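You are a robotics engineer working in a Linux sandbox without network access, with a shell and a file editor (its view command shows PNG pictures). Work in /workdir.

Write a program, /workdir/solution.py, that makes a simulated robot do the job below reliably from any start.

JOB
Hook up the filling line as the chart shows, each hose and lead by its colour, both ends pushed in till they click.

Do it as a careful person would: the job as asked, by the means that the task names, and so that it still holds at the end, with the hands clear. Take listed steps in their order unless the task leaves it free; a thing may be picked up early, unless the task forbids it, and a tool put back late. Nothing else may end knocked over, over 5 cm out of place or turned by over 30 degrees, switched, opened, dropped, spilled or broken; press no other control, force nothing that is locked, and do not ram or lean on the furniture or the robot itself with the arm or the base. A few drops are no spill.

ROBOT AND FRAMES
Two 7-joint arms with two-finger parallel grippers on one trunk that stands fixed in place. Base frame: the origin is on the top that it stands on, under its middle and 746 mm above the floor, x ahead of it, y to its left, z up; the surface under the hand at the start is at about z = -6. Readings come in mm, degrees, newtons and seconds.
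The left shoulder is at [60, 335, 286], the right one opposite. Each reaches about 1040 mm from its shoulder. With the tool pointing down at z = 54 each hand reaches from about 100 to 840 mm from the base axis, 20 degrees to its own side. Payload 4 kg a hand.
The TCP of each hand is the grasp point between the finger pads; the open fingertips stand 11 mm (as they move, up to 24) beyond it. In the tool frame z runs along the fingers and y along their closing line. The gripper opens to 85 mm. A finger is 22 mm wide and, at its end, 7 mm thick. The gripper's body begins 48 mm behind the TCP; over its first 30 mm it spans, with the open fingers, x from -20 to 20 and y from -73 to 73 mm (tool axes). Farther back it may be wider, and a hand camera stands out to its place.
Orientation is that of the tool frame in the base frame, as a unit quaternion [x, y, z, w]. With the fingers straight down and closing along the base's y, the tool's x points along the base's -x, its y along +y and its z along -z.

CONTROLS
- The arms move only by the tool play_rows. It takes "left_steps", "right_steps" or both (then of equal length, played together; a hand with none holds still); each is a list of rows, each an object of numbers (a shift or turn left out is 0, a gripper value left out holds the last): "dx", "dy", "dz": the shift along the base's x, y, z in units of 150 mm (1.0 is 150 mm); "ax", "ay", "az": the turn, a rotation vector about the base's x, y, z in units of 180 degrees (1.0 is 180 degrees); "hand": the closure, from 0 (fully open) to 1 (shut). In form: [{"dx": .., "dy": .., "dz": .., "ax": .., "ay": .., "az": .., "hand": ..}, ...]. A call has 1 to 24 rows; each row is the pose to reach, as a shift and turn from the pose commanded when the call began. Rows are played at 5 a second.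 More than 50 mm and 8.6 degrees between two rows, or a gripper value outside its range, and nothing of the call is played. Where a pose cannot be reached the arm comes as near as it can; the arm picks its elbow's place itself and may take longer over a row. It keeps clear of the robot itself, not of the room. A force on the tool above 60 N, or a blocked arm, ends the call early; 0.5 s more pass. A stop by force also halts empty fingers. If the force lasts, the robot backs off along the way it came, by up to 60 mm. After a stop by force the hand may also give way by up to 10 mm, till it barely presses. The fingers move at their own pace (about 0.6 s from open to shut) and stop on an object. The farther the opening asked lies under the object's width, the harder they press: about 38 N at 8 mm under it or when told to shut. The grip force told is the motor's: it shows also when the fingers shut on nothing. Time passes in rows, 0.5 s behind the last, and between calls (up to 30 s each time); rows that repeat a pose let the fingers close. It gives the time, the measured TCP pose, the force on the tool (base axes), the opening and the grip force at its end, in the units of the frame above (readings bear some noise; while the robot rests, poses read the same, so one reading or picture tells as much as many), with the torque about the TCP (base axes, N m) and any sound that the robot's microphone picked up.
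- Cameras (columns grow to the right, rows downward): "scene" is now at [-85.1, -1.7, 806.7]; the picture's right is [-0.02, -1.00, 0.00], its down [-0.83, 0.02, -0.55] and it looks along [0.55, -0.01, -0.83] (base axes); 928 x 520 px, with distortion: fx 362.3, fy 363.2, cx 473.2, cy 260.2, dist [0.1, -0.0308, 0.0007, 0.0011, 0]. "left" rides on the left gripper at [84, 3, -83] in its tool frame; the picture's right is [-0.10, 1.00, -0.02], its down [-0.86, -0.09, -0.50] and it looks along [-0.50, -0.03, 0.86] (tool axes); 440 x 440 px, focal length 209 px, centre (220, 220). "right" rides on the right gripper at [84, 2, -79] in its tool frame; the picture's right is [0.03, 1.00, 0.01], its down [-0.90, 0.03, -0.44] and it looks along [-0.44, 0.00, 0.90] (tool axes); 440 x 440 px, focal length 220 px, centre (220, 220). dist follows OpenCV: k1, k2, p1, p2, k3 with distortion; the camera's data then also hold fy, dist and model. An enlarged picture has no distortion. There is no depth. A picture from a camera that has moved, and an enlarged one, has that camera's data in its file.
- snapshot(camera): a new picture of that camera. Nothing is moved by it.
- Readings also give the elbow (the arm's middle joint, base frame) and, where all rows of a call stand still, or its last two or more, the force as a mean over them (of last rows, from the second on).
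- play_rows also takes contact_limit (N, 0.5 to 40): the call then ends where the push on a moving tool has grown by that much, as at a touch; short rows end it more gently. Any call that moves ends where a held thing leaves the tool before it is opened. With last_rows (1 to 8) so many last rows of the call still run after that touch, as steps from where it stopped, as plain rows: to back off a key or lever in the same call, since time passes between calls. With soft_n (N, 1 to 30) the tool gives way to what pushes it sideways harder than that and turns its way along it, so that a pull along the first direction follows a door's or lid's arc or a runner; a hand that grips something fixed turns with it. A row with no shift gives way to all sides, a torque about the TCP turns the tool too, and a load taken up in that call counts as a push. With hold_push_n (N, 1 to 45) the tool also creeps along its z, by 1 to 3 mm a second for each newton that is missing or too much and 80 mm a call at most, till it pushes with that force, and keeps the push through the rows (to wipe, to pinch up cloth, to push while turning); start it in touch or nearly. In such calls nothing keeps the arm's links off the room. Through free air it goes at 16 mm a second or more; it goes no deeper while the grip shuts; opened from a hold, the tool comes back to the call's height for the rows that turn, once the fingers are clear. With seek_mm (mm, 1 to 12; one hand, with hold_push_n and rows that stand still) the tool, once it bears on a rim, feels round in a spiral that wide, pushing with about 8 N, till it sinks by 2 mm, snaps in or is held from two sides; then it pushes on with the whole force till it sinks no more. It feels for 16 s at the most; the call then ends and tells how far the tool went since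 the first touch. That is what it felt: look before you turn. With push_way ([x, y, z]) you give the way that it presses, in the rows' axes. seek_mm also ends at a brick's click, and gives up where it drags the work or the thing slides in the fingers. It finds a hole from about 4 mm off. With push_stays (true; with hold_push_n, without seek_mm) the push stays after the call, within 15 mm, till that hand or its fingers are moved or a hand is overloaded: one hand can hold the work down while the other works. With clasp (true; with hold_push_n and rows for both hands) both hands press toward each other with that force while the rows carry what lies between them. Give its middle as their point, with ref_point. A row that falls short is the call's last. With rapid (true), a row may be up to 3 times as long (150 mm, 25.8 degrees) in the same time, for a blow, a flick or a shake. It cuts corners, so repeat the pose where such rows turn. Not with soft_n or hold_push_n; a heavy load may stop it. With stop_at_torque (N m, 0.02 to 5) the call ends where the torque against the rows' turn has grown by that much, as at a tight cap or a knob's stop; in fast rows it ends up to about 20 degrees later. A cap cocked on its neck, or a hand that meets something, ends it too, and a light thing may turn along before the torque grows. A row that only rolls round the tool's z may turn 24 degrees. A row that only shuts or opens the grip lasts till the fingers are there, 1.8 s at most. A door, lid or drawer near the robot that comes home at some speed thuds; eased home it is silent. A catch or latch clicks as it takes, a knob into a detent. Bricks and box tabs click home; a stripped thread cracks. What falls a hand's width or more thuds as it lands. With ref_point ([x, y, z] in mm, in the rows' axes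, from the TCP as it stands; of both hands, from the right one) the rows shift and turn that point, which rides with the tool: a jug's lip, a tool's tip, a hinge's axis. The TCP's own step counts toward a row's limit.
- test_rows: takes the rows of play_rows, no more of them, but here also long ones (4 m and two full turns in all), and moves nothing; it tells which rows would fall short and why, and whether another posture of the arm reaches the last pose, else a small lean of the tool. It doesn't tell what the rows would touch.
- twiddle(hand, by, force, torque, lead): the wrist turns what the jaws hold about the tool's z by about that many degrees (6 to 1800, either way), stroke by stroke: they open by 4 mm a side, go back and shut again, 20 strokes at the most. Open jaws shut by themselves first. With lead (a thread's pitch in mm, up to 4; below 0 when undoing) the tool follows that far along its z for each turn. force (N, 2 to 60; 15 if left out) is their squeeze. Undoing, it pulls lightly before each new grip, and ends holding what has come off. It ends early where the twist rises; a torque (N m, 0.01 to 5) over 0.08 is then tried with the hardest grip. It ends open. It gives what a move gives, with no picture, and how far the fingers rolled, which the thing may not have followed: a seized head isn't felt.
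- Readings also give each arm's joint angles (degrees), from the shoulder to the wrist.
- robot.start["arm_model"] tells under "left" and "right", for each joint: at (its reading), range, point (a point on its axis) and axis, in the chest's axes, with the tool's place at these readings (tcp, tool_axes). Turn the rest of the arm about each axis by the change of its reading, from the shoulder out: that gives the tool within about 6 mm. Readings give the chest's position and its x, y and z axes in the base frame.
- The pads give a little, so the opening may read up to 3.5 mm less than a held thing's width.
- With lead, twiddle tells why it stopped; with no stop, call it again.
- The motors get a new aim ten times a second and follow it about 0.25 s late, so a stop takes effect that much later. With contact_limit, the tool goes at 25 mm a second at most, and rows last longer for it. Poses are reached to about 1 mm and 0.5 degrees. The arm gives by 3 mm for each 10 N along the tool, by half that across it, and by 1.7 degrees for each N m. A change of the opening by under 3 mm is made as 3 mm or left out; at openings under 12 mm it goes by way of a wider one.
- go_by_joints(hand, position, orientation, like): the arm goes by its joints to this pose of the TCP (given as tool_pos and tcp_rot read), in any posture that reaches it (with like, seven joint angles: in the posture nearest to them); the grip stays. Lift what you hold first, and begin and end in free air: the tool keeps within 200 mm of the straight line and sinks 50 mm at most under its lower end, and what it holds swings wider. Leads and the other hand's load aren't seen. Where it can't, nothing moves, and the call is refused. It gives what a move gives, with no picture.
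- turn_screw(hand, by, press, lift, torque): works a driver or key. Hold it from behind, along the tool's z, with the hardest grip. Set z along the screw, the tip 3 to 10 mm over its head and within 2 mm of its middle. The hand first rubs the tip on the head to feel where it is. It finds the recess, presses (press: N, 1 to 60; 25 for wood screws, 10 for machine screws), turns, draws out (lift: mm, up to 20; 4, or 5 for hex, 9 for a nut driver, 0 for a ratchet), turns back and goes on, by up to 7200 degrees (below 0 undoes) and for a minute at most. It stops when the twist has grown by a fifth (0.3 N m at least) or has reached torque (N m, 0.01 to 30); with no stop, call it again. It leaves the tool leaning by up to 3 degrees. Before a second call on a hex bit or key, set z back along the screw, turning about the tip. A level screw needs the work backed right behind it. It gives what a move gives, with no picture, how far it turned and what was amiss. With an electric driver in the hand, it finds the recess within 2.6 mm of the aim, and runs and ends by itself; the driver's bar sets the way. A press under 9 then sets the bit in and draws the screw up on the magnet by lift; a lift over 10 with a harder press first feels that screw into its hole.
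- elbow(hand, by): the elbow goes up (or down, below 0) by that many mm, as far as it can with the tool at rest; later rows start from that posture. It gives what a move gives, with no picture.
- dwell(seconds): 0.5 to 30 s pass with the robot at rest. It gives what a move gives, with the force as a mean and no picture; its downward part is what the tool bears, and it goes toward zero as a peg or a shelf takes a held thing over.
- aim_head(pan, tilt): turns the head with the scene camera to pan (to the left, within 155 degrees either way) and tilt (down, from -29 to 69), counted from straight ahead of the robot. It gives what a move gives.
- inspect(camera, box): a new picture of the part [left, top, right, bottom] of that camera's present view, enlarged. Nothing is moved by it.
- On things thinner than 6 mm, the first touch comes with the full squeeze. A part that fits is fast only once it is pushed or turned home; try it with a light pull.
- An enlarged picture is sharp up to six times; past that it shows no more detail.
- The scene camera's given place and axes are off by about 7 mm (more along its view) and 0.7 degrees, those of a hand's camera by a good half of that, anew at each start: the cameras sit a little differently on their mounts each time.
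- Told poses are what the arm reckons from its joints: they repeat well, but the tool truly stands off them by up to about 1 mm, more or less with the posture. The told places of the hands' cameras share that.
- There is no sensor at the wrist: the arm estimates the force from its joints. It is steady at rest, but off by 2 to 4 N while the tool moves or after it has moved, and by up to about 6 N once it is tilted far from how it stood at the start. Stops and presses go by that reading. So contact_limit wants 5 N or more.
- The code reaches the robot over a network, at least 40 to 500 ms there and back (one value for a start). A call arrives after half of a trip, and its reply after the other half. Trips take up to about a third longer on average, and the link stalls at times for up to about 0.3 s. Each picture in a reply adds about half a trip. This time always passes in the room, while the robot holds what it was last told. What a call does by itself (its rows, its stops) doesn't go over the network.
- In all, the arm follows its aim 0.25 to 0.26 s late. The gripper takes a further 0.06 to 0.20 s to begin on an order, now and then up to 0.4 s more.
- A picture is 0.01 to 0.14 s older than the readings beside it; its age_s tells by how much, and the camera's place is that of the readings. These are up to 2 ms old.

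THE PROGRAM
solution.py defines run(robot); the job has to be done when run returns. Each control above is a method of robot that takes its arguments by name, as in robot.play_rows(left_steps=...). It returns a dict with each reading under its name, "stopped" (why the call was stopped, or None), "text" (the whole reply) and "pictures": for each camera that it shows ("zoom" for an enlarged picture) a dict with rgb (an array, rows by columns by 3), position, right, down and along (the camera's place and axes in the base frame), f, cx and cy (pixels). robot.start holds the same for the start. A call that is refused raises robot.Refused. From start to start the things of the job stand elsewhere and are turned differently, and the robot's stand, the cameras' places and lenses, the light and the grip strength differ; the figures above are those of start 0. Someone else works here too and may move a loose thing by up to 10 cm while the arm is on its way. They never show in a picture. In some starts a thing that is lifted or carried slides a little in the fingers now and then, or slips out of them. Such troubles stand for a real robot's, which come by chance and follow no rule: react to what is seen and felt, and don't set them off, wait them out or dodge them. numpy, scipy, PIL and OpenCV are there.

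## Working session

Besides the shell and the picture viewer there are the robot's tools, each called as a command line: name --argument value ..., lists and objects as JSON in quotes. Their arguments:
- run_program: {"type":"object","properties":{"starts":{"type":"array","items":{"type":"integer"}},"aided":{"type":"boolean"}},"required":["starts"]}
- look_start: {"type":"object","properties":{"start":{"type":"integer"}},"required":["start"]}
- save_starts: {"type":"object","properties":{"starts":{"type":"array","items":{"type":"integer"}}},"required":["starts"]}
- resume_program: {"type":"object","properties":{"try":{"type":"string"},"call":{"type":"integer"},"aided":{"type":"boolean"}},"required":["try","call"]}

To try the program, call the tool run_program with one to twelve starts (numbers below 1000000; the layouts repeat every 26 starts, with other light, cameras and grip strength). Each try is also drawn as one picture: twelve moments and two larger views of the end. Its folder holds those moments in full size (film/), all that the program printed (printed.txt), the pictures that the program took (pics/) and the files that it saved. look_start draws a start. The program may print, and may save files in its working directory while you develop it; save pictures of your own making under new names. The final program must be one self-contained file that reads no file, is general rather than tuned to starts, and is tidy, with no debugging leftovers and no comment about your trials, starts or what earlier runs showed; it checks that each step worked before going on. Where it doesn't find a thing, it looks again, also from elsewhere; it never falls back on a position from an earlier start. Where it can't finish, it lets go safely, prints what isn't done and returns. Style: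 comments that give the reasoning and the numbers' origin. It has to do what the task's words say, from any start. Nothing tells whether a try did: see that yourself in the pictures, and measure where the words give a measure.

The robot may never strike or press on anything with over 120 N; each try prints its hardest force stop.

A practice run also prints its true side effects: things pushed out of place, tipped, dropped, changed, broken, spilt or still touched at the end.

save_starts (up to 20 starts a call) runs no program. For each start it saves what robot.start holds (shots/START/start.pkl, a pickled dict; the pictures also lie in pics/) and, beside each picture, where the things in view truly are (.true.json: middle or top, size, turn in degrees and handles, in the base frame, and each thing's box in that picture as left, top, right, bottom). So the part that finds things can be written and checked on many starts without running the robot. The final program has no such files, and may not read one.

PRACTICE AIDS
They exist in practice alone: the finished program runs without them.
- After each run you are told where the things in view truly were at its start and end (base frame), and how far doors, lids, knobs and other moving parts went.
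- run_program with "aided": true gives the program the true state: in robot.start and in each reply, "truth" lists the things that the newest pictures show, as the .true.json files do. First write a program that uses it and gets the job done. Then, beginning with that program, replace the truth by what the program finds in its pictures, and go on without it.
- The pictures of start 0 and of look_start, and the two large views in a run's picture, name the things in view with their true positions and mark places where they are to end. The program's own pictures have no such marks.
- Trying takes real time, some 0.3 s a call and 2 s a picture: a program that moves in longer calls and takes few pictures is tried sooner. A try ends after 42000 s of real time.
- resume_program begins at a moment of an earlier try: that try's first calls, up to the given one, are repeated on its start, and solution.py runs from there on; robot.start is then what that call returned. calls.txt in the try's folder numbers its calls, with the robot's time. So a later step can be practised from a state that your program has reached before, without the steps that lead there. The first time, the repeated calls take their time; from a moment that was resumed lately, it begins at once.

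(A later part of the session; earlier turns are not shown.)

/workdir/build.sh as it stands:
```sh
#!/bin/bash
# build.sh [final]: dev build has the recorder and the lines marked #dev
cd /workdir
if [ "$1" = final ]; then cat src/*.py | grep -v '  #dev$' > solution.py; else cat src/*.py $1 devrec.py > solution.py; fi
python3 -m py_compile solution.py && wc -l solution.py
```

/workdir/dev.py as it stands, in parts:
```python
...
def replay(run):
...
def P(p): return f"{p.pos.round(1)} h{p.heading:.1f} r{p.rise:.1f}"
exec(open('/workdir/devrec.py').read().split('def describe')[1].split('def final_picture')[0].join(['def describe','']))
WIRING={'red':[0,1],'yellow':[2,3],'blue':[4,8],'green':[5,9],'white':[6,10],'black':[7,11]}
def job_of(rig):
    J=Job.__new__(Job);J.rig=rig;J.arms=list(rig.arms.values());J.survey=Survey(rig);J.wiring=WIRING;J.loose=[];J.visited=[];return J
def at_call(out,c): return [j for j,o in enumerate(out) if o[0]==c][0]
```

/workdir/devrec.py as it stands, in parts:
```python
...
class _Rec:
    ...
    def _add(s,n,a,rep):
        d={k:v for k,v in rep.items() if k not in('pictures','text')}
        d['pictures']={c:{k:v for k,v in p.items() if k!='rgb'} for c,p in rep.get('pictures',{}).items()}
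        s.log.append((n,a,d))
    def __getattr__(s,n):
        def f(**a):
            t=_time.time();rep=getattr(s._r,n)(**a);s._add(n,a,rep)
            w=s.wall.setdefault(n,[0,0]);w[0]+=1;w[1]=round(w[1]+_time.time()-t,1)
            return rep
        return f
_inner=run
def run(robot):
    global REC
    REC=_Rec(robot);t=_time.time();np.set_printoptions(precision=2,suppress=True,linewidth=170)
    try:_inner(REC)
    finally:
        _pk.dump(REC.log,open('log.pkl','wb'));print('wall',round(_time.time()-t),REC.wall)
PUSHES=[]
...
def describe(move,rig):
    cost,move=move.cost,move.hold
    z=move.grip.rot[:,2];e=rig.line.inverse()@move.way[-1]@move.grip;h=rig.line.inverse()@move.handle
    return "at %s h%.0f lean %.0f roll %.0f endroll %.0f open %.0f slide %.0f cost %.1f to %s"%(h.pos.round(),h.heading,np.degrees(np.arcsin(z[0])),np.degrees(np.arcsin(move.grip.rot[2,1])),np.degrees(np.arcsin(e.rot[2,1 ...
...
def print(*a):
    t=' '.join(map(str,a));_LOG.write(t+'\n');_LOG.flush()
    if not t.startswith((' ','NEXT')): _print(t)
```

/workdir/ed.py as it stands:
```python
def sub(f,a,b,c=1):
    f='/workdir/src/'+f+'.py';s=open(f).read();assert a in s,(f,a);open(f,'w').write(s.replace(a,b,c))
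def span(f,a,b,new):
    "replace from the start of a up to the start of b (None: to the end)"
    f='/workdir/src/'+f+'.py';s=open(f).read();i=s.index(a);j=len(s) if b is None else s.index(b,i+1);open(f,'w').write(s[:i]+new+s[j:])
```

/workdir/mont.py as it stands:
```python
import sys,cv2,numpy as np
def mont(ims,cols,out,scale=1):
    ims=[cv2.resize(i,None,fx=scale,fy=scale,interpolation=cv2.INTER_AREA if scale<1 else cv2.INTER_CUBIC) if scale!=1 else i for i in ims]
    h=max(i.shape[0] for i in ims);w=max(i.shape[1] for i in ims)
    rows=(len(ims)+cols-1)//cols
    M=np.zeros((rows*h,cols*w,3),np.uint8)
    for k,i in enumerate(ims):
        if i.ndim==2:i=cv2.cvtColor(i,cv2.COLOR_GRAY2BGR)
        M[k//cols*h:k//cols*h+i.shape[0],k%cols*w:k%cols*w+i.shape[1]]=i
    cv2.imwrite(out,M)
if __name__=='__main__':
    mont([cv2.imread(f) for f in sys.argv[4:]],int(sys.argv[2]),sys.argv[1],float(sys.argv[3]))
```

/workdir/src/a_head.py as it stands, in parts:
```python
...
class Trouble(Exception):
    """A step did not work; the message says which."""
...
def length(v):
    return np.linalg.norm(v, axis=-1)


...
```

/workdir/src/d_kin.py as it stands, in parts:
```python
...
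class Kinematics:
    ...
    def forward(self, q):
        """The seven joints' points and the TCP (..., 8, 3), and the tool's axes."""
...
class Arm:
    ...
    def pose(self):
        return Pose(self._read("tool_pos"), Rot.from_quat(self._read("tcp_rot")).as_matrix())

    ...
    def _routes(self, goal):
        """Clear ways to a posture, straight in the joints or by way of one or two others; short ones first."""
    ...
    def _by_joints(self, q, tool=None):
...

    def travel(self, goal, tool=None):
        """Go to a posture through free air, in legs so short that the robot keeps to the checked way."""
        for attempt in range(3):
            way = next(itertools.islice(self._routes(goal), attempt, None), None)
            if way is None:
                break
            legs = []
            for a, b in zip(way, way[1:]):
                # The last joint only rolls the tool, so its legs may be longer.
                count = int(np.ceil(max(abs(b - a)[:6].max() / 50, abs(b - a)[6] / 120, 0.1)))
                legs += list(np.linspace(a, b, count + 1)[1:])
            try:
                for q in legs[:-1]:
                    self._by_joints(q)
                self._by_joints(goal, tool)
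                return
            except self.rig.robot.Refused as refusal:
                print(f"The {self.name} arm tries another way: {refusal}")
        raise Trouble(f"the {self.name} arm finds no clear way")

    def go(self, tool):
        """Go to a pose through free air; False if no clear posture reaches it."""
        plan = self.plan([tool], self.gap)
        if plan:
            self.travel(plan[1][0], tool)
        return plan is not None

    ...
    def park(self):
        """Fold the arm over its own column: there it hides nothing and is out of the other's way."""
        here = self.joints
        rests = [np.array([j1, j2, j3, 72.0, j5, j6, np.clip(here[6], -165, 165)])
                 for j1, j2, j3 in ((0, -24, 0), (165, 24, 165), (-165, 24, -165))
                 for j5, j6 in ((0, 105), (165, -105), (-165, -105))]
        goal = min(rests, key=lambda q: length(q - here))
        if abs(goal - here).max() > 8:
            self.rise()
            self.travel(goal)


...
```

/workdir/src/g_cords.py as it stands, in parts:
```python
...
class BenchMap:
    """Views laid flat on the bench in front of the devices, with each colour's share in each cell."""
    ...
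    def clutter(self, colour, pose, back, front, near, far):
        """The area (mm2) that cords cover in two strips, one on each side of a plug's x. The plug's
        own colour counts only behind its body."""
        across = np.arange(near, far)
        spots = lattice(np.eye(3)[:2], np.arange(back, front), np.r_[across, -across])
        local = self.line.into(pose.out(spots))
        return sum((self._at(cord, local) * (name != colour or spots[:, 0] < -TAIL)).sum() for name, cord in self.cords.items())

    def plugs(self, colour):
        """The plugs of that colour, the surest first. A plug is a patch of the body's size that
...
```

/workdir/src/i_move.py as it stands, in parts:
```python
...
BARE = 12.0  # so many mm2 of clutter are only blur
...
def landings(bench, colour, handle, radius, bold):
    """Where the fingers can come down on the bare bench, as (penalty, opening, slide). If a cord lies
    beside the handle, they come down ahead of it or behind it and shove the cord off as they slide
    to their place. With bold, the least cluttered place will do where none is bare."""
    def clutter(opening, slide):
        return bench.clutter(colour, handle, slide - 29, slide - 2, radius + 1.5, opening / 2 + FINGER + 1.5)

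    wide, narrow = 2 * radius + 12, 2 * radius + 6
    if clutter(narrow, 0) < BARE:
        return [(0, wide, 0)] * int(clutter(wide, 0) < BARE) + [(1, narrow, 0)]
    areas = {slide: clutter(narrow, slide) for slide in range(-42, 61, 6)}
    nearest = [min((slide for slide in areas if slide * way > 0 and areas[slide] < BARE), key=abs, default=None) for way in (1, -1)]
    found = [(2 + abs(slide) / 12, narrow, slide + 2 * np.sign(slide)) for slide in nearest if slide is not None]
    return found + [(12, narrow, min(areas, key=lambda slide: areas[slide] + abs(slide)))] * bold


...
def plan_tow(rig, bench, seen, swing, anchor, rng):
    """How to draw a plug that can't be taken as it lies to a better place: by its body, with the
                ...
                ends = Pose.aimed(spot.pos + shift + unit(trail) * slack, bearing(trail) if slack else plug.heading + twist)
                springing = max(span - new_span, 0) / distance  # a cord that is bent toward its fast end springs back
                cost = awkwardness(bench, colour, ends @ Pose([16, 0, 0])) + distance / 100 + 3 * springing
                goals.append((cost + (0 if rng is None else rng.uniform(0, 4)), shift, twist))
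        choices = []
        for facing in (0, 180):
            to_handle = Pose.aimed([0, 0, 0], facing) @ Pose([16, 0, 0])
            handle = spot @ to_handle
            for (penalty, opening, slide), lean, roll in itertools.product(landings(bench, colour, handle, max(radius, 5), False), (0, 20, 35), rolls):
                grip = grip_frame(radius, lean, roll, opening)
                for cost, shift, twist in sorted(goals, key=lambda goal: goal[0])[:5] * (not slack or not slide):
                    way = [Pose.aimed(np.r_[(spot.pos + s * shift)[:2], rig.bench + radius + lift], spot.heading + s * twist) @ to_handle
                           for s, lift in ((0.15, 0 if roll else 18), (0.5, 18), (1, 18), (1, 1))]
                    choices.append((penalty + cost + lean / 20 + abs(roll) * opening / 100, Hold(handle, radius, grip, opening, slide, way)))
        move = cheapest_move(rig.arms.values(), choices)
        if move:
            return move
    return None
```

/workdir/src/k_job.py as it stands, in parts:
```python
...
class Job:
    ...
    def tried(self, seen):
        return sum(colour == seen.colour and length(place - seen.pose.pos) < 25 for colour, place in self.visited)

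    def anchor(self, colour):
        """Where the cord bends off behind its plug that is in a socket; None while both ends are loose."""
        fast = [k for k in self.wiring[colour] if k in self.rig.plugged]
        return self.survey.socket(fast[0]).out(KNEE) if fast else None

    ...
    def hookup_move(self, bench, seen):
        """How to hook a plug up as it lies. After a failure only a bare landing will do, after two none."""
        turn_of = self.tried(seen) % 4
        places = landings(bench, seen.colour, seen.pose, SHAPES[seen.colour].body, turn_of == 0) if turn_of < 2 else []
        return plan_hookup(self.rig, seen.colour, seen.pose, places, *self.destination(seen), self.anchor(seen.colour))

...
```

run_program --starts '[0,4,10,14,13,22,17,11]'

```text
start 0: the program crashed; ended at 158 s after 95 calls; force stops 0; side effects: none; picture: runs/019_start0/film.png
truly, at the start (base frame, mm): red hose middle [627.0, -101.0, -1.0]; red coupler middle [745.0, -89.0, 2.0], turned 101.0 degrees; red coupler middle [507.0, -100.0, 2.0], turned -93.0 degrees; yellow hose middle [769.0, 14.0, -1.0]; yellow coupler middle [884.0, 20.0, 2.0], turned -85.0 degrees; yellow coupler middle [654.0, 9.0, 2.0], turned 91.0 degrees; blue hose middle [735.0, 45.0, 1.0]; blue coupler middle [903.0, 66.0, 2.0], turned -71.0 degrees; blue coupler middle [574.0, 111.0, 2.0], turned 49.0 degrees; green hose middle [315.0, 116.0, -2.0]; green coupler middle [484.0, 58.0, 2.0], turned -115.0 degrees; green coupler middle [140.0, 158.0, 2.0], turned 77.0 degrees; white lead middle [387.0, 29.0, -3.0]; white plug middle [567.0, 60.0, 1.0], turned 129.0 degrees; white plug middle [202.0, 3.0, 1.0], turned -66.0 degrees; black lead middle [416.0, -95.0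, -3.0]
truly, at the end (base frame, mm): red hose middle [773.0, -31.0, 18.0]; red coupler middle [880.0, 3.0, 2.0], turned -92.0 degrees; red coupler middle [727.0, -121.0, 40.0], turned -176.0 degrees; yellow hose middle [769.0, 14.0, -1.0]; yellow coupler middle [884.0, 20.0, 2.0], turned -85.0 degrees; yellow coupler middle [654.0, 9.0, 2.0], turned 92.0 degrees; blue hose middle [735.0, 47.0, 0.0]; blue coupler middle [905.0, 67.0, 2.0], turned -69.0 degrees; blue coupler middle [574.0, 111.0, 2.0], turned 49.0 degrees; green hose middle [315.0, 116.0, -2.0]; green coupler middle [484.0, 58.0, 2.0], turned -115.0 degrees; green coupler middle [140.0, 158.0, 2.0], turned 77.0 degrees; white lead middle [387.0, 29.0, -3.0]; white plug middle [567.0, 60.0, 1.0], turned 129.0 degrees; white plug middle [202.0, 3.0, 1.0], turned -66.0 degrees; black lead middle [415.0, -98.0, -3.0]
wall 190 {'play_rows': [38, 98.6], 'go_by_joints': [30, 57.1], 'aim_head': [1, 0.7], 'snapshot': [5, 4.2], 'inspect': [21, 16.2]}
Traceback (most recent call last):
  File "solution.py", line 1798, in run
    try:_inner(REC)
        ~~~~~~^^^^^
  File "solution.py", line 1771, in run
    step()
    ~~~~^^
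  File "solution.py", line 1756, in work
    self.work_on_next_plug()
    ~~~~~~~~~~~~~~~~~~~~~~^^
  File "solution.py", line 1726, in work_on_next_plug
    seen, move = self.next_plug()
                 ~~~~~~~~~~~~~~^^
  File "solution.py", line 1580, in next_plug
    move = self.hookup_move(bench, seen)
  File "solution.py", line 1559, in hookup_move
    places = landings(bench, seen.colour, seen.pose, SHAPES[seen.colour].body, turn_of == 0) if turn_of < 2 else []
             ~~~~~~~~^^^^^^^^^^^^^^^^^^^^^^^^^^^^^^^^^^^^^^^^^^^^^^^^^^^^^^^^^^^^^^^^^^^^^^^
  File "solution.py", line 1237, in landings
    return found + [(12, narrow, min(areas, key=lambda slide: areas[slide] + abs(slide)))] * bold
                   ~~~~~~~~~~~~~~~~~~~~~~~~~~~~~~~~~~~~~~~~~~~~~~~~~~~~~~~~~~~~~~~~~~~~~~~~^~~~~~
TypeError: can't multiply sequence by non-int of type 'numpy.bool'

start 4: the program crashed; ended at 145 s after 74 calls; force stops 0; side effects: none; picture: runs/019_start4/film.png
truly, at the start (base frame, mm): red hose middle [728.0, 4.0, -4.0]; red coupler middle [828.0, 69.0, 0.0], turned 123.0 degrees; red coupler middle [632.0, -65.0, 0.0], turned -60.0 degrees; yellow hose middle [822.0, 94.0, -4.0]; yellow coupler middle [937.0, 101.0, 0.0], turned -90.0 degrees; yellow coupler middle [709.0, 74.0, 0.0], turned -71.0 degrees; blue hose middle [755.0, 238.0, -4.0]; blue coupler middle [924.0, 233.0, 0.0], turned -114.0 degrees; blue coupler middle [633.0, 137.0, 0.0], turned 156.0 degrees; green hose middle [170.0, -18.0, -4.0]; green coupler middle [339.0, 40.0, 0.0], turned 102.0 degrees; green coupler middle [6.0, -91.0, 0.0], turned 114.0 degrees; white lead middle [363.0, -25.0, -6.0]; white plug middle [555.0, -24.0, -2.0], turned -97.0 degrees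; white plug middle [194.0, -99.0, -2.0], turned 133.0 degrees; black lead middle [278.0, 114.0, -6.0]
truly, at the end (base frame, mm): red hose middle [761.0, 23.0, 16.0]; red coupler middle [851.0, 93.0, 0.0], turned -78.0 degrees; red coupler middle [730.0, -80.0, 38.0], turned -174.0 degrees; yellow hose middle [822.0, 94.0, -4.0]; yellow coupler middle [936.0, 101.0, 0.0], turned -91.0 degrees; yellow coupler middle [709.0, 74.0, 0.0], turned 103.0 degrees; blue hose middle [755.0, 238.0, -4.0]; blue coupler middle [924.0, 233.0, 0.0], turned -114.0 degrees; blue coupler middle [633.0, 137.0, 0.0], turned 156.0 degrees; green hose middle [170.0, -18.0, -4.0]; green coupler middle [339.0, 40.0, 0.0], turned 102.0 degrees; green coupler middle [6.0, -91.0, 0.0], turned 114.0 degrees; white lead middle [363.0, -25.0, -6.0]; white plug middle [555.0, -24.0, -2.0], turned -97.0 degrees; white plug middle [194.0, -99.0, -2.0], turned 133.0 degrees; black lead middle [278.0, 114.0, -6.0]
wall 145 {'play_rows': [27, 67.1], 'go_by_joints': [25, 50.0], 'aim_head': [1, 1.2], 'snapshot': [4, 3.6], 'inspect': [17, 15.8]}
Traceback (most recent call last):
  File "solution.py", line 1798, in run
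    try:_inner(REC)
        ~~~~~~^^^^^
  File "solution.py", line 1771, in run
    step()
    ~~~~^^
  File "solution.py", line 1756, in work
    self.work_on_next_plug()
    ~~~~~~~~~~~~~~~~~~~~~~^^
  File "solution.py", line 1726, in work_on_next_plug
    seen, move = self.next_plug()
                 ~~~~~~~~~~~~~~^^
  File "solution.py", line 1580, in next_plug
    move = self.hookup_move(bench, seen)
  File "solution.py", line 1559, in hookup_move
    places = landings(bench, seen.colour, seen.pose, SHAPES[seen.colour].body, turn_of == 0) if turn_of < 2 else []
             ~~~~~~~~^^^^^^^^^^^^^^^^^^^^^^^^^^^^^^^^^^^^^^^^^^^^^^^^^^^^^^^^^^^^^^^^^^^^^^^
  File "solution.py", line 1237, in landings
    return found + [(12, narrow, min(areas, key=lambda slide: areas[slide] + abs(slide)))] * bold
                   ~~~~~~~~~~~~~~~~~~~~~~~~~~~~~~~~~~~~~~~~~~~~~~~~~~~~~~~~~~~~~~~~~~~~~~~~^~~~~~
TypeError: can't multiply sequence by non-int of type 'numpy.bool'

start 10: the program crashed; ended at 169 s after 109 calls; force stops 0; side effects: none; picture: runs/019_start10/film.png
truly, at the start (base frame, mm): red hose middle [864.0, -134.0, 0.0]; red coupler middle [979.0, -159.0, 3.0], turned 83.0 degrees; red coupler middle [753.0, -87.0, 3.0], turned -119.0 degrees; yellow hose middle [673.0, 127.0, 0.0]; yellow coupler middle [788.0, 125.0, 3.0], turned 90.0 degrees; yellow coupler middle [558.0, 131.0, 3.0], turned -92.0 degrees; blue hose middle [840.0, 61.0, -1.0]; blue coupler middle [983.0, -41.0, 3.0], turned -139.0 degrees; blue coupler middle [671.0, 91.0, 3.0], turned 96.0 degrees; green hose middle [293.0, 78.0, -1.0]; green coupler middle [460.0, 72.0, 3.0], turned 111.0 degrees; green coupler middle [178.0, 189.0, 3.0], turned -156.0 degrees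; white lead middle [483.0, -63.0, -2.0]; white plug middle [659.0, -100.0, 2.0], turned -134.0 degrees; white plug middle [315.0, -141.0, 2.0], turned 127.0 degrees; black lead middle [361.0, -57.0, -2.0]
truly, at the end (base frame, mm): red hose middle [783.0, -23.0, 0.0]; red coupler middle [897.0, -59.0, 3.0], turned -114.0 degrees; red coupler middle [666.0, -10.0, 3.0], turned 92.0 degrees; yellow hose middle [673.0, 127.0, 0.0]; yellow coupler middle [788.0, 125.0, 3.0], turned 90.0 degrees; yellow coupler middle [558.0, 131.0, 3.0], turned -92.0 degrees; blue hose middle [840.0, 61.0, -1.0]; blue coupler middle [983.0, -41.0, 3.0], turned -139.0 degrees; blue coupler middle [671.0, 91.0, 3.0], turned 96.0 degrees; green hose middle [293.0, 78.0, -1.0]; green coupler middle [460.0, 72.0, 3.0], turned 111.0 degrees; green coupler middle [178.0, 189.0, 3.0], turned -156.0 degrees; white lead middle [388.0, -59.0, 9.0]; white plug middle [574.0, -54.0, 2.0], turned -109.0 degrees; white plug middle [272.0, -170.0, 41.0], turned -179.0 degrees; black lead middle [360.0, -57.0, -2.0]
wall 190 {'play_rows': [49, 102.7], 'go_by_joints': [32, 56.9], 'aim_head': [1, 0.7], 'snapshot': [5, 3.7], 'inspect': [22, 15.1]}
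Traceback (most recent call last):
  File "solution.py", line 1798, in run
    try:_inner(REC)
        ~~~~~~^^^^^
  File "solution.py", line 1771, in run
    step()
    ~~~~^^
  File "solution.py", line 1756, in work
    self.work_on_next_plug()
    ~~~~~~~~~~~~~~~~~~~~~~^^
  File "solution.py", line 1726, in work_on_next_plug
    seen, move = self.next_plug()
                 ~~~~~~~~~~~~~~^^
  File "solution.py", line 1580, in next_plug
    move = self.hookup_move(bench, seen)
  File "solution.py", line 1559, in hookup_move
    places = landings(bench, seen.colour, seen.pose, SHAPES[seen.colour].body, turn_of == 0) if turn_of < 2 else []
             ~~~~~~~~^^^^^^^^^^^^^^^^^^^^^^^^^^^^^^^^^^^^^^^^^^^^^^^^^^^^^^^^^^^^^^^^^^^^^^^
  File "solution.py", line 1237, in landings
    return found + [(12, narrow, min(areas, key=lambda slide: areas[slide] + abs(slide)))] * bold
                   ~~~~~~~~~~~~~~~~~~~~~~~~~~~~~~~~~~~~~~~~~~~~~~~~~~~~~~~~~~~~~~~~~~~~~~~~^~~~~~
TypeError: can't multiply sequence by non-int of type 'numpy.bool'

start 14: the program crashed; ended at 150 s after 104 calls; force stops 0; side effects: none; picture: runs/019_start14/film.png
truly, at the start (base frame, mm): red hose middle [730.0, -39.0, -4.0]; red coupler middle [849.0, -51.0, -1.0], turned 88.0 degrees; red coupler middle [613.0, -13.0, -1.0], turned -106.0 degrees; yellow hose middle [777.0, 93.0, -4.0]; yellow coupler middle [891.0, 80.0, -1.0], turned -92.0 degrees; yellow coupler middle [667.0, 122.0, -1.0], turned 74.0 degrees; blue hose middle [751.0, 201.0, -5.0]; blue coupler middle [899.0, 127.0, -1.0], turned -142.0 degrees; blue coupler middle [606.0, 148.0, -1.0], turned 137.0 degrees; green hose middle [332.0, 161.0, -5.0]; green coupler middle [482.0, 249.0, -1.0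], turned 136.0 degrees; green coupler middle [165.0, 161.0, -1.0], turned -109.0 degrees; white lead middle [284.0, 47.0, -5.0]; white plug middle [466.0, -12.0, -2.0], turned -120.0 degrees; white plug middle [109.0, 11.0, -2.0], turned 127.0 degrees; black lead middle [242.0, -23.0, -6.0]
truly, at the end (base frame, mm): red hose middle [786.0, 2.0, 19.0]; red coupler middle [821.0, -108.0, 38.0], turned 5.0 degrees; red coupler middle [710.0, 90.0, 0.0], turned -139.0 degrees; yellow hose middle [777.0, 93.0, -4.0]; yellow coupler middle [891.0, 80.0, -1.0], turned 88.0 degrees; yellow coupler middle [667.0, 122.0, -1.0], turned 74.0 degrees; blue hose middle [751.0, 201.0, -5.0]; blue coupler middle [899.0, 127.0, -1.0], turned -142.0 degrees; blue coupler middle [606.0, 148.0, -1.0], turned 137.0 degrees; green hose middle [332.0, 161.0, -5.0]; green coupler middle [482.0, 249.0, -1.0], turned 136.0 degrees; green coupler middle [165.0, 161.0, -1.0], turned -109.0 degrees; white lead middle [284.0, 47.0, -5.0]; white plug middle [466.0, -12.0, -2.0], turned -120.0 degrees; white plug middle [109.0, 11.0, -2.0], turned 127.0 degrees; black lead middle [242.0, -23.0, -6.0]
wall 165 {'play_rows': [51, 86.4], 'go_by_joints': [28, 50.3], 'aim_head': [1, 1.3], 'snapshot': [4, 3.0], 'inspect': [20, 15.0]}
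Traceback (most recent call last):
  File "solution.py", line 1798, in run
    try:_inner(REC)
        ~~~~~~^^^^^
  File "solution.py", line 1771, in run
    step()
    ~~~~^^
  File "solution.py", line 1756, in work
    self.work_on_next_plug()
    ~~~~~~~~~~~~~~~~~~~~~~^^
  File "solution.py", line 1726, in work_on_next_plug
    seen, move = self.next_plug()
                 ~~~~~~~~~~~~~~^^
  File "solution.py", line 1580, in next_plug
    move = self.hookup_move(bench, seen)
  File "solution.py", line 1559, in hookup_move
    places = landings(bench, seen.colour, seen.pose, SHAPES[seen.colour].body, turn_of == 0) if turn_of < 2 else []
             ~~~~~~~~^^^^^^^^^^^^^^^^^^^^^^^^^^^^^^^^^^^^^^^^^^^^^^^^^^^^^^^^^^^^^^^^^^^^^^^
  File "solution.py", line 1237, in landings
    return found + [(12, narrow, min(areas, key=lambda slide: areas[slide] + abs(slide)))] * bold
                   ~~~~~~~~~~~~~~~~~~~~~~~~~~~~~~~~~~~~~~~~~~~~~~~~~~~~~~~~~~~~~~~~~~~~~~~~^~~~~~
TypeError: can't multiply sequence by non-int of type 'numpy.bool'

start 13: the program crashed; ended at 253 s after 159 calls; force stops 0; side effects: none; picture: runs/019_start13/film.png
truly, at the start (base frame, mm): red hose middle [423.0, 78.0, -5.0]; red coupler middle [447.0, 195.0, -1.0], turned -6.0 degrees; red coupler middle [390.0, -38.0, -1.0], turned -18.0 degrees; yellow hose middle [396.0, 198.0, -5.0]; yellow coupler middle [447.0, 301.0, -1.0], turned 153.0 degrees; yellow coupler middle [345.0, 95.0, -1.0], turned -25.0 degrees; blue hose middle [180.0, 107.0, -5.0]; blue coupler middle [201.0, 281.0, -1.0], turned -21.0 degrees; blue coupler middle [237.0, -53.0, -1.0], turned -145.0 degrees; green hose middle [154.0, -352.0, -5.0]; green coupler middle [194.0, -176.0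, -1.0], turned -2.0 degrees; white lead middle [372.0, -339.0, -6.0]; white plug middle [364.0, -148.0, -2.0], turned -174.0 degrees; white plug middle [405.0, -522.0, -3.0], turned 27.0 degrees; black lead middle [337.0, -401.0, -4.0]; black plug middle [399.0, -204.0, -2.0], turned -20.0 degrees
truly, at the end (base frame, mm): red hose middle [426.0, 120.0, 33.0]; red coupler middle [491.0, 174.0, 36.0], turned 56.0 degrees; red coupler middle [488.0, 73.0, 37.0], turned -73.0 degrees; yellow hose middle [380.0, 0.0, 21.0]; yellow coupler middle [487.0, 24.0, 36.0], turned 56.0 degrees; yellow coupler middle [281.0, -55.0, 1.0], turned -151.0 degrees; blue hose middle [193.0, 110.0, -5.0]; blue coupler middle [202.0, 281.0, -1.0], turned 158.0 degrees; blue coupler middle [282.0, -29.0, -2.0], turned 52.0 degrees; green hose middle [154.0, -352.0, -5.0]; green coupler middle [194.0, -176.0, -1.0], turned -2.0 degrees; green coupler middle [111.0, -527.0, -1.0], turned 167.0 degrees; white lead middle [372.0, -339.0, -6.0]; white plug middle [364.0, -148.0, -2.0], turned -174.0 degrees; white plug middle [405.0, -522.0, -3.0], turned 27.0 degrees; black lead middle [337.0, -401.0, -4.0]
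wall 284 {'play_rows': [70, 158.7], 'go_by_joints': [52, 83.7], 'aim_head': [1, 0.7], 'snapshot': [6, 5.5], 'inspect': [30, 21.8]}
Traceback (most recent call last):
  File "solution.py", line 1798, in run
    try:_inner(REC)
        ~~~~~~^^^^^
  File "solution.py", line 1771, in run
    step()
    ~~~~^^
  File "solution.py", line 1756, in work
    self.work_on_next_plug()
    ~~~~~~~~~~~~~~~~~~~~~~^^
  File "solution.py", line 1726, in work_on_next_plug
    seen, move = self.next_plug()
                 ~~~~~~~~~~~~~~^^
  File "solution.py", line 1580, in next_plug
    move = self.hookup_move(bench, seen)
  File "solution.py", line 1559, in hookup_move
    places = landings(bench, seen.colour, seen.pose, SHAPES[seen.colour].body, turn_of == 0) if turn_of < 2 else []
             ~~~~~~~~^^^^^^^^^^^^^^^^^^^^^^^^^^^^^^^^^^^^^^^^^^^^^^^^^^^^^^^^^^^^^^^^^^^^^^^
  File "solution.py", line 1237, in landings
    return found + [(12, narrow, min(areas, key=lambda slide: areas[slide] + abs(slide)))] * bold
                   ~~~~~~~~~~~~~~~~~~~~~~~~~~~~~~~~~~~~~~~~~~~~~~~~~~~~~~~~~~~~~~~~~~~~~~~~^~~~~~
TypeError: can't multiply sequence by non-int of type 'numpy.bool'

start 22: the program crashed; ended at 135 s after 85 calls; force stops 0; side effects: none; picture: runs/019_start22/film.png
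truly, at the start (base frame, mm): red hose middle [420.0, 117.0, -2.0]; red coupler middle [438.0, 236.0, 2.0], turned -12.0 degrees; red coupler middle [416.0, -2.0, 2.0], turned -180.0 degrees; yellow hose middle [333.0, 177.0, -1.0]; yellow coupler middle [364.0, 288.0, 2.0], turned -13.0 degrees; yellow coupler middle [284.0, 74.0, 1.0], turned 154.0 degrees; blue hose middle [231.0, 295.0, -2.0]; blue coupler middle [240.0, 475.0, 2.0], turned -10.0 degrees; blue coupler middle [260.0, 120.0, 2.0], turned 15.0 degrees; green hose middle [262.0, -258.0, -2.0]; green coupler middle [164.0, -118.0, 2.0], turned -126.0 degrees; green coupler middle [261.0, -423.0, 2.0], turned -23.0 degrees; white lead middle [303.0, -152.0, -2.0]; white plug middle [387.0, 4.0, 0.0], turned 122.0 degrees; white plug middle [357.0, -316.0, 0.0], turned 45.0 degrees; black lead middle [295.0, -259.0, -4.0]
truly, at the end (base frame, mm): red hose middle [420.0, 117.0, -2.0]; red coupler middle [438.0, 236.0, 2.0], turned -12.0 degrees; red coupler middle [416.0, -2.0, 2.0], turned -180.0 degrees; yellow hose middle [363.0, 116.0, 21.0]; yellow coupler middle [475.0, 130.0, 40.0], turned -92.0 degrees; yellow coupler middle [254.0, 84.0, 3.0], turned 140.0 degrees; blue hose middle [231.0, 295.0, -2.0]; blue coupler middle [240.0, 475.0, 2.0], turned -11.0 degrees; blue coupler middle [261.0, 120.0, 2.0], turned 16.0 degrees; green hose middle [262.0, -258.0, -2.0]; green coupler middle [164.0, -118.0, 2.0], turned -126.0 degrees; green coupler middle [261.0, -423.0, 2.0], turned -23.0 degrees; white lead middle [303.0, -152.0, -2.0]; white plug middle [387.0, 4.0, 0.0], turned 122.0 degrees; white plug middle [357.0, -316.0, 0.0], turned 45.0 degrees; black lead middle [295.0, -259.0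, -4.0]
The right arm tries another way: it found no way there; nothing moved
The right arm tries another way: it found no way there; nothing moved
The right arm tries another way: it found no way there; nothing moved
Trying again, since the right arm finds no clear way.
wall 141 {'play_rows': [26, 54.1], 'go_by_joints': [32, 56.5], 'aim_head': [1, 1.0], 'snapshot': [4, 3.8], 'inspect': [19, 14.7]}
Traceback (most recent call last):
  File "solution.py", line 1798, in run
    try:_inner(REC)
        ~~~~~~^^^^^
  File "solution.py", line 1771, in run
    step()
    ~~~~^^
  File "solution.py", line 1756, in work
    self.work_on_next_plug()
    ~~~~~~~~~~~~~~~~~~~~~~^^
  File "solution.py", line 1726, in work_on_next_plug
    seen, move = self.next_plug()
                 ~~~~~~~~~~~~~~^^
  File "solution.py", line 1580, in next_plug
    move = self.hookup_move(bench, seen)
  File "solution.py", line 1559, in hookup_move
    places = landings(bench, seen.colour, seen.pose, SHAPES[seen.colour].body, turn_of == 0) if turn_of < 2 else []
             ~~~~~~~~^^^^^^^^^^^^^^^^^^^^^^^^^^^^^^^^^^^^^^^^^^^^^^^^^^^^^^^^^^^^^^^^^^^^^^^
  File "solution.py", line 1237, in landings
    return found + [(12, narrow, min(areas, key=lambda slide: areas[slide] + abs(slide)))] * bold
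                   ~~~~~~~~~~~~~~~~~~~~~~~~~~~~~~~~~~~~~~~~~~~~~~~~~~~~~~~~~~~~~~~~~~~~~~~~^~~~~~
TypeError: can't multiply sequence by non-int of type 'numpy.bool'

start 17: the program crashed; ended at 143 s after 75 calls; force stops 0; side effects: none; picture: runs/019_start17/film.png
truly, at the start (base frame, mm): red hose middle [444.0, 107.0, 3.0]; red coupler middle [469.0, 225.0, 7.0], turned -12.0 degrees; red coupler middle [420.0, -11.0, 7.0], turned 167.0 degrees; yellow hose middle [336.0, 150.0, 4.0]; yellow coupler middle [369.0, 260.0, 7.0], turned 165.0 degrees; yellow coupler middle [320.0, 36.0, 7.0], turned -6.0 degrees; blue hose middle [266.0, 223.0, 3.0]; blue coupler middle [328.0, 391.0, 7.0], turned -24.0 degrees; blue coupler middle [245.0, 48.0, 7.0], turned -177.0 degrees; green hose middle [299.0, -438.0, 3.0]; green coupler middle [361.0, -275.0, 7.0], turned -33.0 degrees; green coupler middle [292.0, -616.0, 7.0], turned -173.0 degrees; white lead middle [426.0, -216.0, 3.0]; white plug middle [465.0, -23.0, 6.0], turned 169.0 degrees; white plug middle [393.0, -408.0, 6.0], turned -9.0 degrees; black lead middle [432.0, -321.0, 4.0]
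truly, at the end (base frame, mm): red hose middle [408.0, 141.0, 23.0]; red coupler middle [511.0, 181.0, 45.0], turned -104.0 degrees; red coupler middle [340.0, 49.0, 7.0], turned 166.0 degrees; yellow hose middle [336.0, 150.0, 4.0]; yellow coupler middle [369.0, 260.0, 7.0], turned 165.0 degrees; yellow coupler middle [320.0, 36.0, 7.0], turned -6.0 degrees; blue hose middle [266.0, 223.0, 3.0]; blue coupler middle [328.0, 391.0, 7.0], turned -24.0 degrees; blue coupler middle [245.0, 48.0, 7.0], turned -177.0 degrees; green hose middle [299.0, -438.0, 3.0]; green coupler middle [361.0, -275.0, 7.0], turned -33.0 degrees; green coupler middle [292.0, -616.0, 7.0], turned -173.0 degrees; white lead middle [426.0, -216.0, 3.0]; white plug middle [465.0, -23.0, 6.0], turned 169.0 degrees; white plug middle [393.0, -408.0, 6.0], turned -9.0 degrees; black lead middle [432.0, -321.0, 4.0]
wall 135 {'play_rows': [25, 55.0], 'go_by_joints': [28, 52.1], 'aim_head': [1, 1.5], 'snapshot': [4, 4.0], 'inspect': [17, 15.6]}
Traceback (most recent call last):
  File "solution.py", line 1798, in run
    try:_inner(REC)
        ~~~~~~^^^^^
  File "solution.py", line 1771, in run
    step()
    ~~~~^^
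  File "solution.py", line 1756, in work
    self.work_on_next_plug()
    ~~~~~~~~~~~~~~~~~~~~~~^^
  File "solution.py", line 1726, in work_on_next_plug
    seen, move = self.next_plug()
                 ~~~~~~~~~~~~~~^^
  File "solution.py", line 1580, in next_plug
    move = self.hookup_move(bench, seen)
  File "solution.py", line 1559, in hookup_move
    places = landings(bench, seen.colour, seen.pose, SHAPES[seen.colour].body, turn_of == 0) if turn_of < 2 else []
             ~~~~~~~~^^^^^^^^^^^^^^^^^^^^^^^^^^^^^^^^^^^^^^^^^^^^^^^^^^^^^^^^^^^^^^^^^^^^^^^
  File "solution.py", line 1237, in landings
    return found + [(12, narrow, min(areas, key=lambda slide: areas[slide] + abs(slide)))] * bold
                   ~~~~~~~~~~~~~~~~~~~~~~~~~~~~~~~~~~~~~~~~~~~~~~~~~~~~~~~~~~~~~~~~~~~~~~~~^~~~~~
TypeError: can't multiply sequence by non-int of type 'numpy.bool'

start 11: the program crashed; ended at 112 s after 57 calls; force stops 0; side effects: none; picture: runs/019_start11/film.png
truly, at the start (base frame, mm): red hose middle [392.0, 27.0, -3.0]; red coupler middle [356.0, 140.0, -1.0], turned 2.0 degrees; red coupler middle [414.0, -91.0, -2.0], turned -173.0 degrees; yellow hose middle [386.0, 83.0, -5.0]; yellow coupler middle [311.0, 169.0, -2.0], turned -133.0 degrees; yellow coupler middle [438.0, -17.0, -2.0], turned 20.0 degrees; blue hose middle [199.0, 3.0, -5.0]; blue coupler middle [192.0, 176.0, -2.0], turned -165.0 degrees; blue coupler middle [139.0, -163.0, -2.0], turned -34.0 degrees; green hose middle [297.0, -471.0, -5.0]; green coupler middle [239.0, -300.0, -2.0], turned 22.0 degrees; green coupler middle [338.0, -645.0, -2.0], turned -170.0 degrees; white lead middle [467.0, -487.0, -7.0]; white plug middle [388.0, -318.0, -3.0], turned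 -136.0 degrees; white plug middle [435.0, -663.0, -3.0], turned -50.0 degrees; black lead middle [363.0, -340.0, -7.0]
truly, at the end (base frame, mm): red hose middle [392.0, 27.0, -3.0]; red coupler middle [356.0, 140.0, -1.0], turned 2.0 degrees; red coupler middle [414.0, -91.0, -2.0], turned -173.0 degrees; yellow hose middle [386.0, 83.0, -5.0]; yellow coupler middle [311.0, 169.0, -2.0], turned -133.0 degrees; yellow coupler middle [438.0, -17.0, -2.0], turned 20.0 degrees; blue hose middle [199.0, 3.0, -5.0]; blue coupler middle [192.0, 176.0, -2.0], turned -165.0 degrees; blue coupler middle [139.0, -163.0, -2.0], turned -34.0 degrees; green hose middle [297.0, -471.0, -5.0]; green coupler middle [239.0, -300.0, -2.0], turned 22.0 degrees; green coupler middle [338.0, -645.0, -2.0], turned -170.0 degrees; white lead middle [449.0, -464.0, -7.0]; white plug middle [386.0, -310.0, -3.0], turned -120.0 degrees; white plug middle [382.0, -635.0, -3.0], turned -46.0 degrees; black lead middle [363.0, -340.0, -7.0]
wall 104 {'play_rows': [9, 19.3], 'go_by_joints': [28, 58.0], 'aim_head': [1, 1.3], 'snapshot': [4, 3.4], 'inspect': [15, 11.7]}
Traceback (most recent call last):
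  File "solution.py", line 1798, in run
    try:_inner(REC)
        ~~~~~~^^^^^
  File "solution.py", line 1771, in run
    step()
    ~~~~^^
  File "solution.py", line 1756, in work
    self.work_on_next_plug()
    ~~~~~~~~~~~~~~~~~~~~~~^^
  File "solution.py", line 1726, in work_on_next_plug
    seen, move = self.next_plug()
                 ~~~~~~~~~~~~~~^^
  File "solution.py", line 1580, in next_plug
    move = self.hookup_move(bench, seen)
  File "solution.py", line 1559, in hookup_move
    places = landings(bench, seen.colour, seen.pose, SHAPES[seen.colour].body, turn_of == 0) if turn_of < 2 else []
             ~~~~~~~~^^^^^^^^^^^^^^^^^^^^^^^^^^^^^^^^^^^^^^^^^^^^^^^^^^^^^^^^^^^^^^^^^^^^^^^
  File "solution.py", line 1237, in landings
    return found + [(12, narrow, min(areas, key=lambda slide: areas[slide] + abs(slide)))] * bold
                   ~~~~~~~~~~~~~~~~~~~~~~~~~~~~~~~~~~~~~~~~~~~~~~~~~~~~~~~~~~~~~~~~~~~~~~~~^~~~~~
TypeError: can't multiply sequence by non-int of type 'numpy.bool'
```

```bash
cd /workdir && cut -c1-170 runs/019_start22/log.txt; grep -i -B2 -A1 "refus" runs/019_start22/calls.txt | head -20; python3 - <<'E'
from dev import *
log=pickle.load(open('runs/019_start22/log.pkl','rb'))
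for i,(n,a,r) in list(enumerate(log))[-14:]:
    print(i,n,a.get('hand',a.get('camera','')),np.round(r.get('right_joint angles',0)),np.round(r.get('right_tool_pos',0)))
print(log[-1][2].keys())
E
```

```text
NEXT yellow [(6, [-208.0, -223.0], 'right'), (13, [-123.0, 19.0], 'left')] call 40
The right arm tries another way: it found no way there; nothing moved
The right arm tries another way: it found no way there; nothing moved
The right arm tries another way: it found no way there; nothing moved
Trying again, since the right arm finds no clear way.
NEXT yellow [(17, [-208.0, -222.0], 'right'), (13, [-123.0, 19.0], 'left')] call 44
  lying yellow [364.9 298.1   3.9] h79.5 r-1.6 2.8 0.98
  HOOK left FILTER OUT swing -80 at [-124.   17.    8.] h80 lean 10 roll 0 endroll 0 open 28 slide 0 cost 2.6 to [-120. -150.]
  lying yellow [364.9 297.5   3.1] h79.5 r-1.2 1.9 0.97
  took left gap 15.6 grip 47.9 off [ 0.35  0.21 -0.16]
  held [-0.1  1.   0. ] h0.3 r-0.2 1.0
  hole [-0.    0.47 -0.12]
  push cap 35 [ 0.3 -0.6] -15.5:0 -12.2:0 -9.9:3 -9.4:7 -8.9:10 -6.1:12 -5.8:15 -5.3:19 -4.5:22 -4.0:26 -3.6:31 -0.1:29! [-0.   0.4]
  standout [0.8 0.4 0.4] h-0.1 r0.7 1.0
  JUDGE FILTER OUT True
wall 141 {'play_rows': [26, 54.1], 'go_by_joints': [32, 56.5], 'aim_head': [1, 1.0], 'snapshot': [4, 3.8], 'inspect': [19, 14.7]}
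69 play_rows  [ 156.   25.  164.   72.  160. -107.  -24.] [ 266. -200.  598.]
70 play_rows  [ 156.   25.  164.   72.  160. -107.  -24.] [ 266. -200.  598.]
71 play_rows  [ 156.   25.  164.   72.  160. -107.  -24.] [ 266. -200.  598.]
72 play_rows  [ 156.   25.  164.   72.  160. -107.  -24.] [ 266. -200.  598.]
73 play_rows  [ 156.   25.  164.   72.  160. -107.  -24.] [ 266. -200.  598.]
74 play_rows  [ 156.   25.  164.   72.  160. -107.  -24.] [ 266. -200.  598.]
75 play_rows  [ 156.   25.  164.   72.  160. -107.  -24.] [ 266. -200.  598.]
76 inspect left 0 0
77 play_rows  [ 156.   25.  164.   72.  160. -107.  -24.] [ 266. -200.  598.]
78 go_by_joints left [ 156.   25.  164.   72.  160. -107.  -24.] [ 266. -200.  598.]
79 go_by_joints left [ 156.   25.  164.   72.  160. -107.  -24.] [ 266. -200.  598.]
80 go_by_joints right [ 156.   25.  164.   72.  161. -107.  -19.] [ 267. -200.  598.]
81 inspect scene 0 0
82 inspect scene 0 0
dict_keys(['stopped', '2.78 times; it has an f, cx and cy of its own', 'pictures'])
```

```bash
cd /workdir && python3 - <<'E'
from ed import *
sub('k_job','return sum(colour == seen.colour and length(place - seen.pose.pos) < 25 for colour, place in self.visited)','return len([place for colour, place in self.visited if colour == seen.colour and length(place - seen.pose.pos) < 25])')
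sub('i_move','''    return found + [(12, narrow, min(areas, key=lambda slide: areas[slide] + abs(slide)))] * bold''','''    if bold:
        found.append((12, narrow, min(areas, key=lambda slide: areas[slide] + abs(slide))))
    return found''')
sub('i_move','''        return [(0, wide, 0)] * int(clutter(wide, 0) < BARE) + [(1, narrow, 0)]''','''        return [(penalty, opening, 0) for penalty, opening in enumerate((wide, narrow)) if clutter(opening, 0) < BARE]''')
sub('i_move','''            for (penalty, opening, slide), lean, roll in itertools.product(landings(bench, colour, handle, max(radius, 5), False), (0, 20, 35), rolls):''','''            places = [place for place in landings(bench, colour, handle, max(radius, 5), False) if not slack or place[2] == 0]
            for (penalty, opening, slide), lean, roll in itertools.product(places, (0, 20, 35), rolls):''')
sub('i_move',''' * (not slack or not slide)''','')
span('d_kin','    def travel(self','    def go(self','''    def _legs(self, a, b):
        """Postures from a to b, so close that the robot keeps to the checked way. It refuses a leg on
        which the tool would sink 50 mm under its ends. The last joint only rolls the tool."""
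        heights = self.kin.forward(np.linspace(a, b, 9))[0][:, 7, 2]
        count = int(np.ceil(max(abs(b - a)[:6].max() / 50, abs(b - a)[6] / 120, (heights[[0, -1]].min() - heights.min()) / 35)))
        if count < 2:
            return [b]
        stops = np.linspace(a, b, count + 1)
        return [q for ends in zip(stops, stops[1:]) for q in self._legs(*ends)]

    def travel(self, goal, tool=None):
        """Go to a posture through free air."""
        for attempt in (0, 2, 6, 15):
            way = next(itertools.islice(self._routes(goal), attempt, None), None)
            if way is None:
                break
            try:
                for q in [q for ends in zip(way, way[1:]) for q in self._legs(*ends)][:-1]:
                    self._by_joints(q)
                self._by_joints(goal, tool)
                return
            except self.rig.robot.Refused as refusal:
                print(f"The {self.name} arm tries another way: {refusal}")
        raise Trouble(f"the {self.name} arm finds no clear way")

''')
s=open('devrec.py').read()
s=s.replace("t=_time.time();rep=getattr(s._r,n)(**a);s._add(n,a,rep)","""t=_time.time()
            try: rep=getattr(s._r,n)(**a)
            except s.Refused:
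                l=[r for _,_,r in s.log if 'left_joint angles' in r][-1]
                print('  REFUSED',n,a.get('hand'),l['left_joint angles'],l['right_joint angles'],np.round(a.get('like',0),1).tolist());raise
            s._add(n,a,rep)
            if rep.get('stopped') or rep.get('heard') not in (None,'','snap'): print('  STOP',len(s.log)-1,str(rep.get('stopped'))[:90],rep.get('heard'))""")
s=s.replace("    try:_inner(REC)\n","    try:_inner(REC)\n    except Exception:\n        import traceback;print('CRASH',traceback.format_exc()[-420:]);raise SystemExit(1)\n").replace("print('wall',round(_time.time()-t),REC.wall)","print(' wall',round(_time.time()-t),REC.wall)").replace("(' ','NEXT')","(' ','NEXT','The left arm','The right arm')")
open('devrec.py','w').write(s)
E
./build.sh; cat > t13.py <<'E'
from dev import *
log=pickle.load(open('runs/019_start22/log.pkl','rb'));rig,out,view=replay('019_start22');k=rig.arms['right'].kin
print(k.low,k.high)
for i,(n,a,r) in list(enumerate(log))[28:46]:
    if n=='go_by_joints': print(i,a['hand'],np.round(a['like']),np.round(r[a['hand']+'_joint angles']),np.round(r[a['hand']+'_tool_pos']))
E
python3 t13.py
```

```text
1837 solution.py
[-175. -126. -175.    2. -175. -117. -175.] [175. 126. 175. 145. 175. 117. 175.]
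28 right [ 39.  21.  20. 122. 146. -21.  43.] [ 38.  21.  19. 122. 147. -21.  43.] [ 460. -136.  137.]
30 right [ 70.  35.  58. 110. 142. -43.   6.] [ 70.  35.  58. 110. 142. -43.   5.] [ 472. -122.  140.]
32 right [ 87.  50.  69. 104. 152. -49. -59.] [ 87.  50.  69. 104. 151. -50. -58.] [462. -99. 135.]
34 right [ 99.  35. 110.  92. 165. -76. -55.] [ 98.  37. 112.  92. 163. -77. -53.] [ 447. -234.  408.]
35 right [132.  30. 138.  82. 165. -91. -57.] [127.  32. 138.  82. 161. -92. -52.] [ 352. -182.  528.]
36 right [ 165.   24.  165.   72.  165. -105.  -58.] [ 155.   26.  164.   72.  160. -107.  -52.] [ 266. -200.  599.]
38 right [ 165.   24.  165.   72.  165. -105.  -52.] [ 157.   25.  164.   72.  161. -107.  -47.] [ 266. -200.  598.]
41 right [139.  25. 136.  75. 124. -70. -36.] [146.  22. 135.  75. 131. -66. -39.] [367.  74. 683.]
42 right [ 165.   24.  165.   72.  165. -105.  -39.] [ 156.   26.  164.   72.  160. -107.  -33.] [ 266. -200.  598.]
45 right [ 165.   24.  165.   72.  165. -105.  -33.] [ 157.   25.  164.   72.  161. -107.  -29.] [ 266. -200.  598.]
```

```bash
cd /workdir && python3 - <<'E'
from ed import *
sub('d_kin','np.clip(here[6], -165, 165)','np.clip(here[6], -155, 155)')
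sub('d_kin','((0, -24, 0), (165, 24, 165), (-165, 24, -165))','((0, -24, 0), (155, 24, 160), (-155, 24, -160))')
sub('d_kin','((0, 105), (165, -105), (-165, -105))','((0, 103), (158, -103), (-158, -103))')
sub('d_kin','if abs(goal - here).max() > 8:','if abs(goal - here).max() > 12:')
E
./build.sh; cat > t14.py <<'E'
# smoke test of the planning branches
from dev import *
rig,out,view=replay('018_start13');L=rig.line;J=job_of(rig);rig.plugged={k:True for k in (0,1,2,3,4,8,7,11,10)};J.rng=np.random.default_rng(0)
j=at_call(out,419);m=BenchMap(rig,[view(j)]);s=m.plugs('white')[0]
for t in range(6):
    mv=J.hookup_move(m,s);print(t,mv and describe(mv,rig))
    if not mv: mv=plan_tow(rig,m,s,0,J.anchor('white'),J.rng if t>2 else None);print('  tow',mv and (mv.hold.radius,describe(mv,rig)))
    J.visited.append(('white',s.pose.pos))
a=rig.arms['left'];print(len(a._legs(a.joints,a.joints+60)),len(a._legs(a.joints,a.joints)))
E
python3 t14.py
```

```text
1837 solution.py
0 at [-131. -303.    7.] h90 lean 10 roll 0 endroll 0 open 20 slide 14 cost 5.3 to [-120. -360.]
1 at [-131. -303.    7.] h90 lean 10 roll 0 endroll 0 open 20 slide 14 cost 5.3 to [-120. -360.]
2 None
  tow (7, 'at [-131. -303.    7.] h90 lean 0 roll 0 endroll 0 open 20 slide 14 cost 4.3 to [-191. -305.]')
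3 None
  tow (7, 'at [-131. -303.    7.] h90 lean 0 roll 0 endroll 0 open 20 slide 14 cost 5.9 to [-191. -305.]')
4 at [-131. -303.    7.] h90 lean 10 roll 0 endroll 0 open 20 slide 14 cost 5.3 to [-120. -360.]
5 at [-131. -303.    7.] h90 lean 10 roll 0 endroll 0 open 20 slide 14 cost 5.3 to [-120. -360.]
3 1
```

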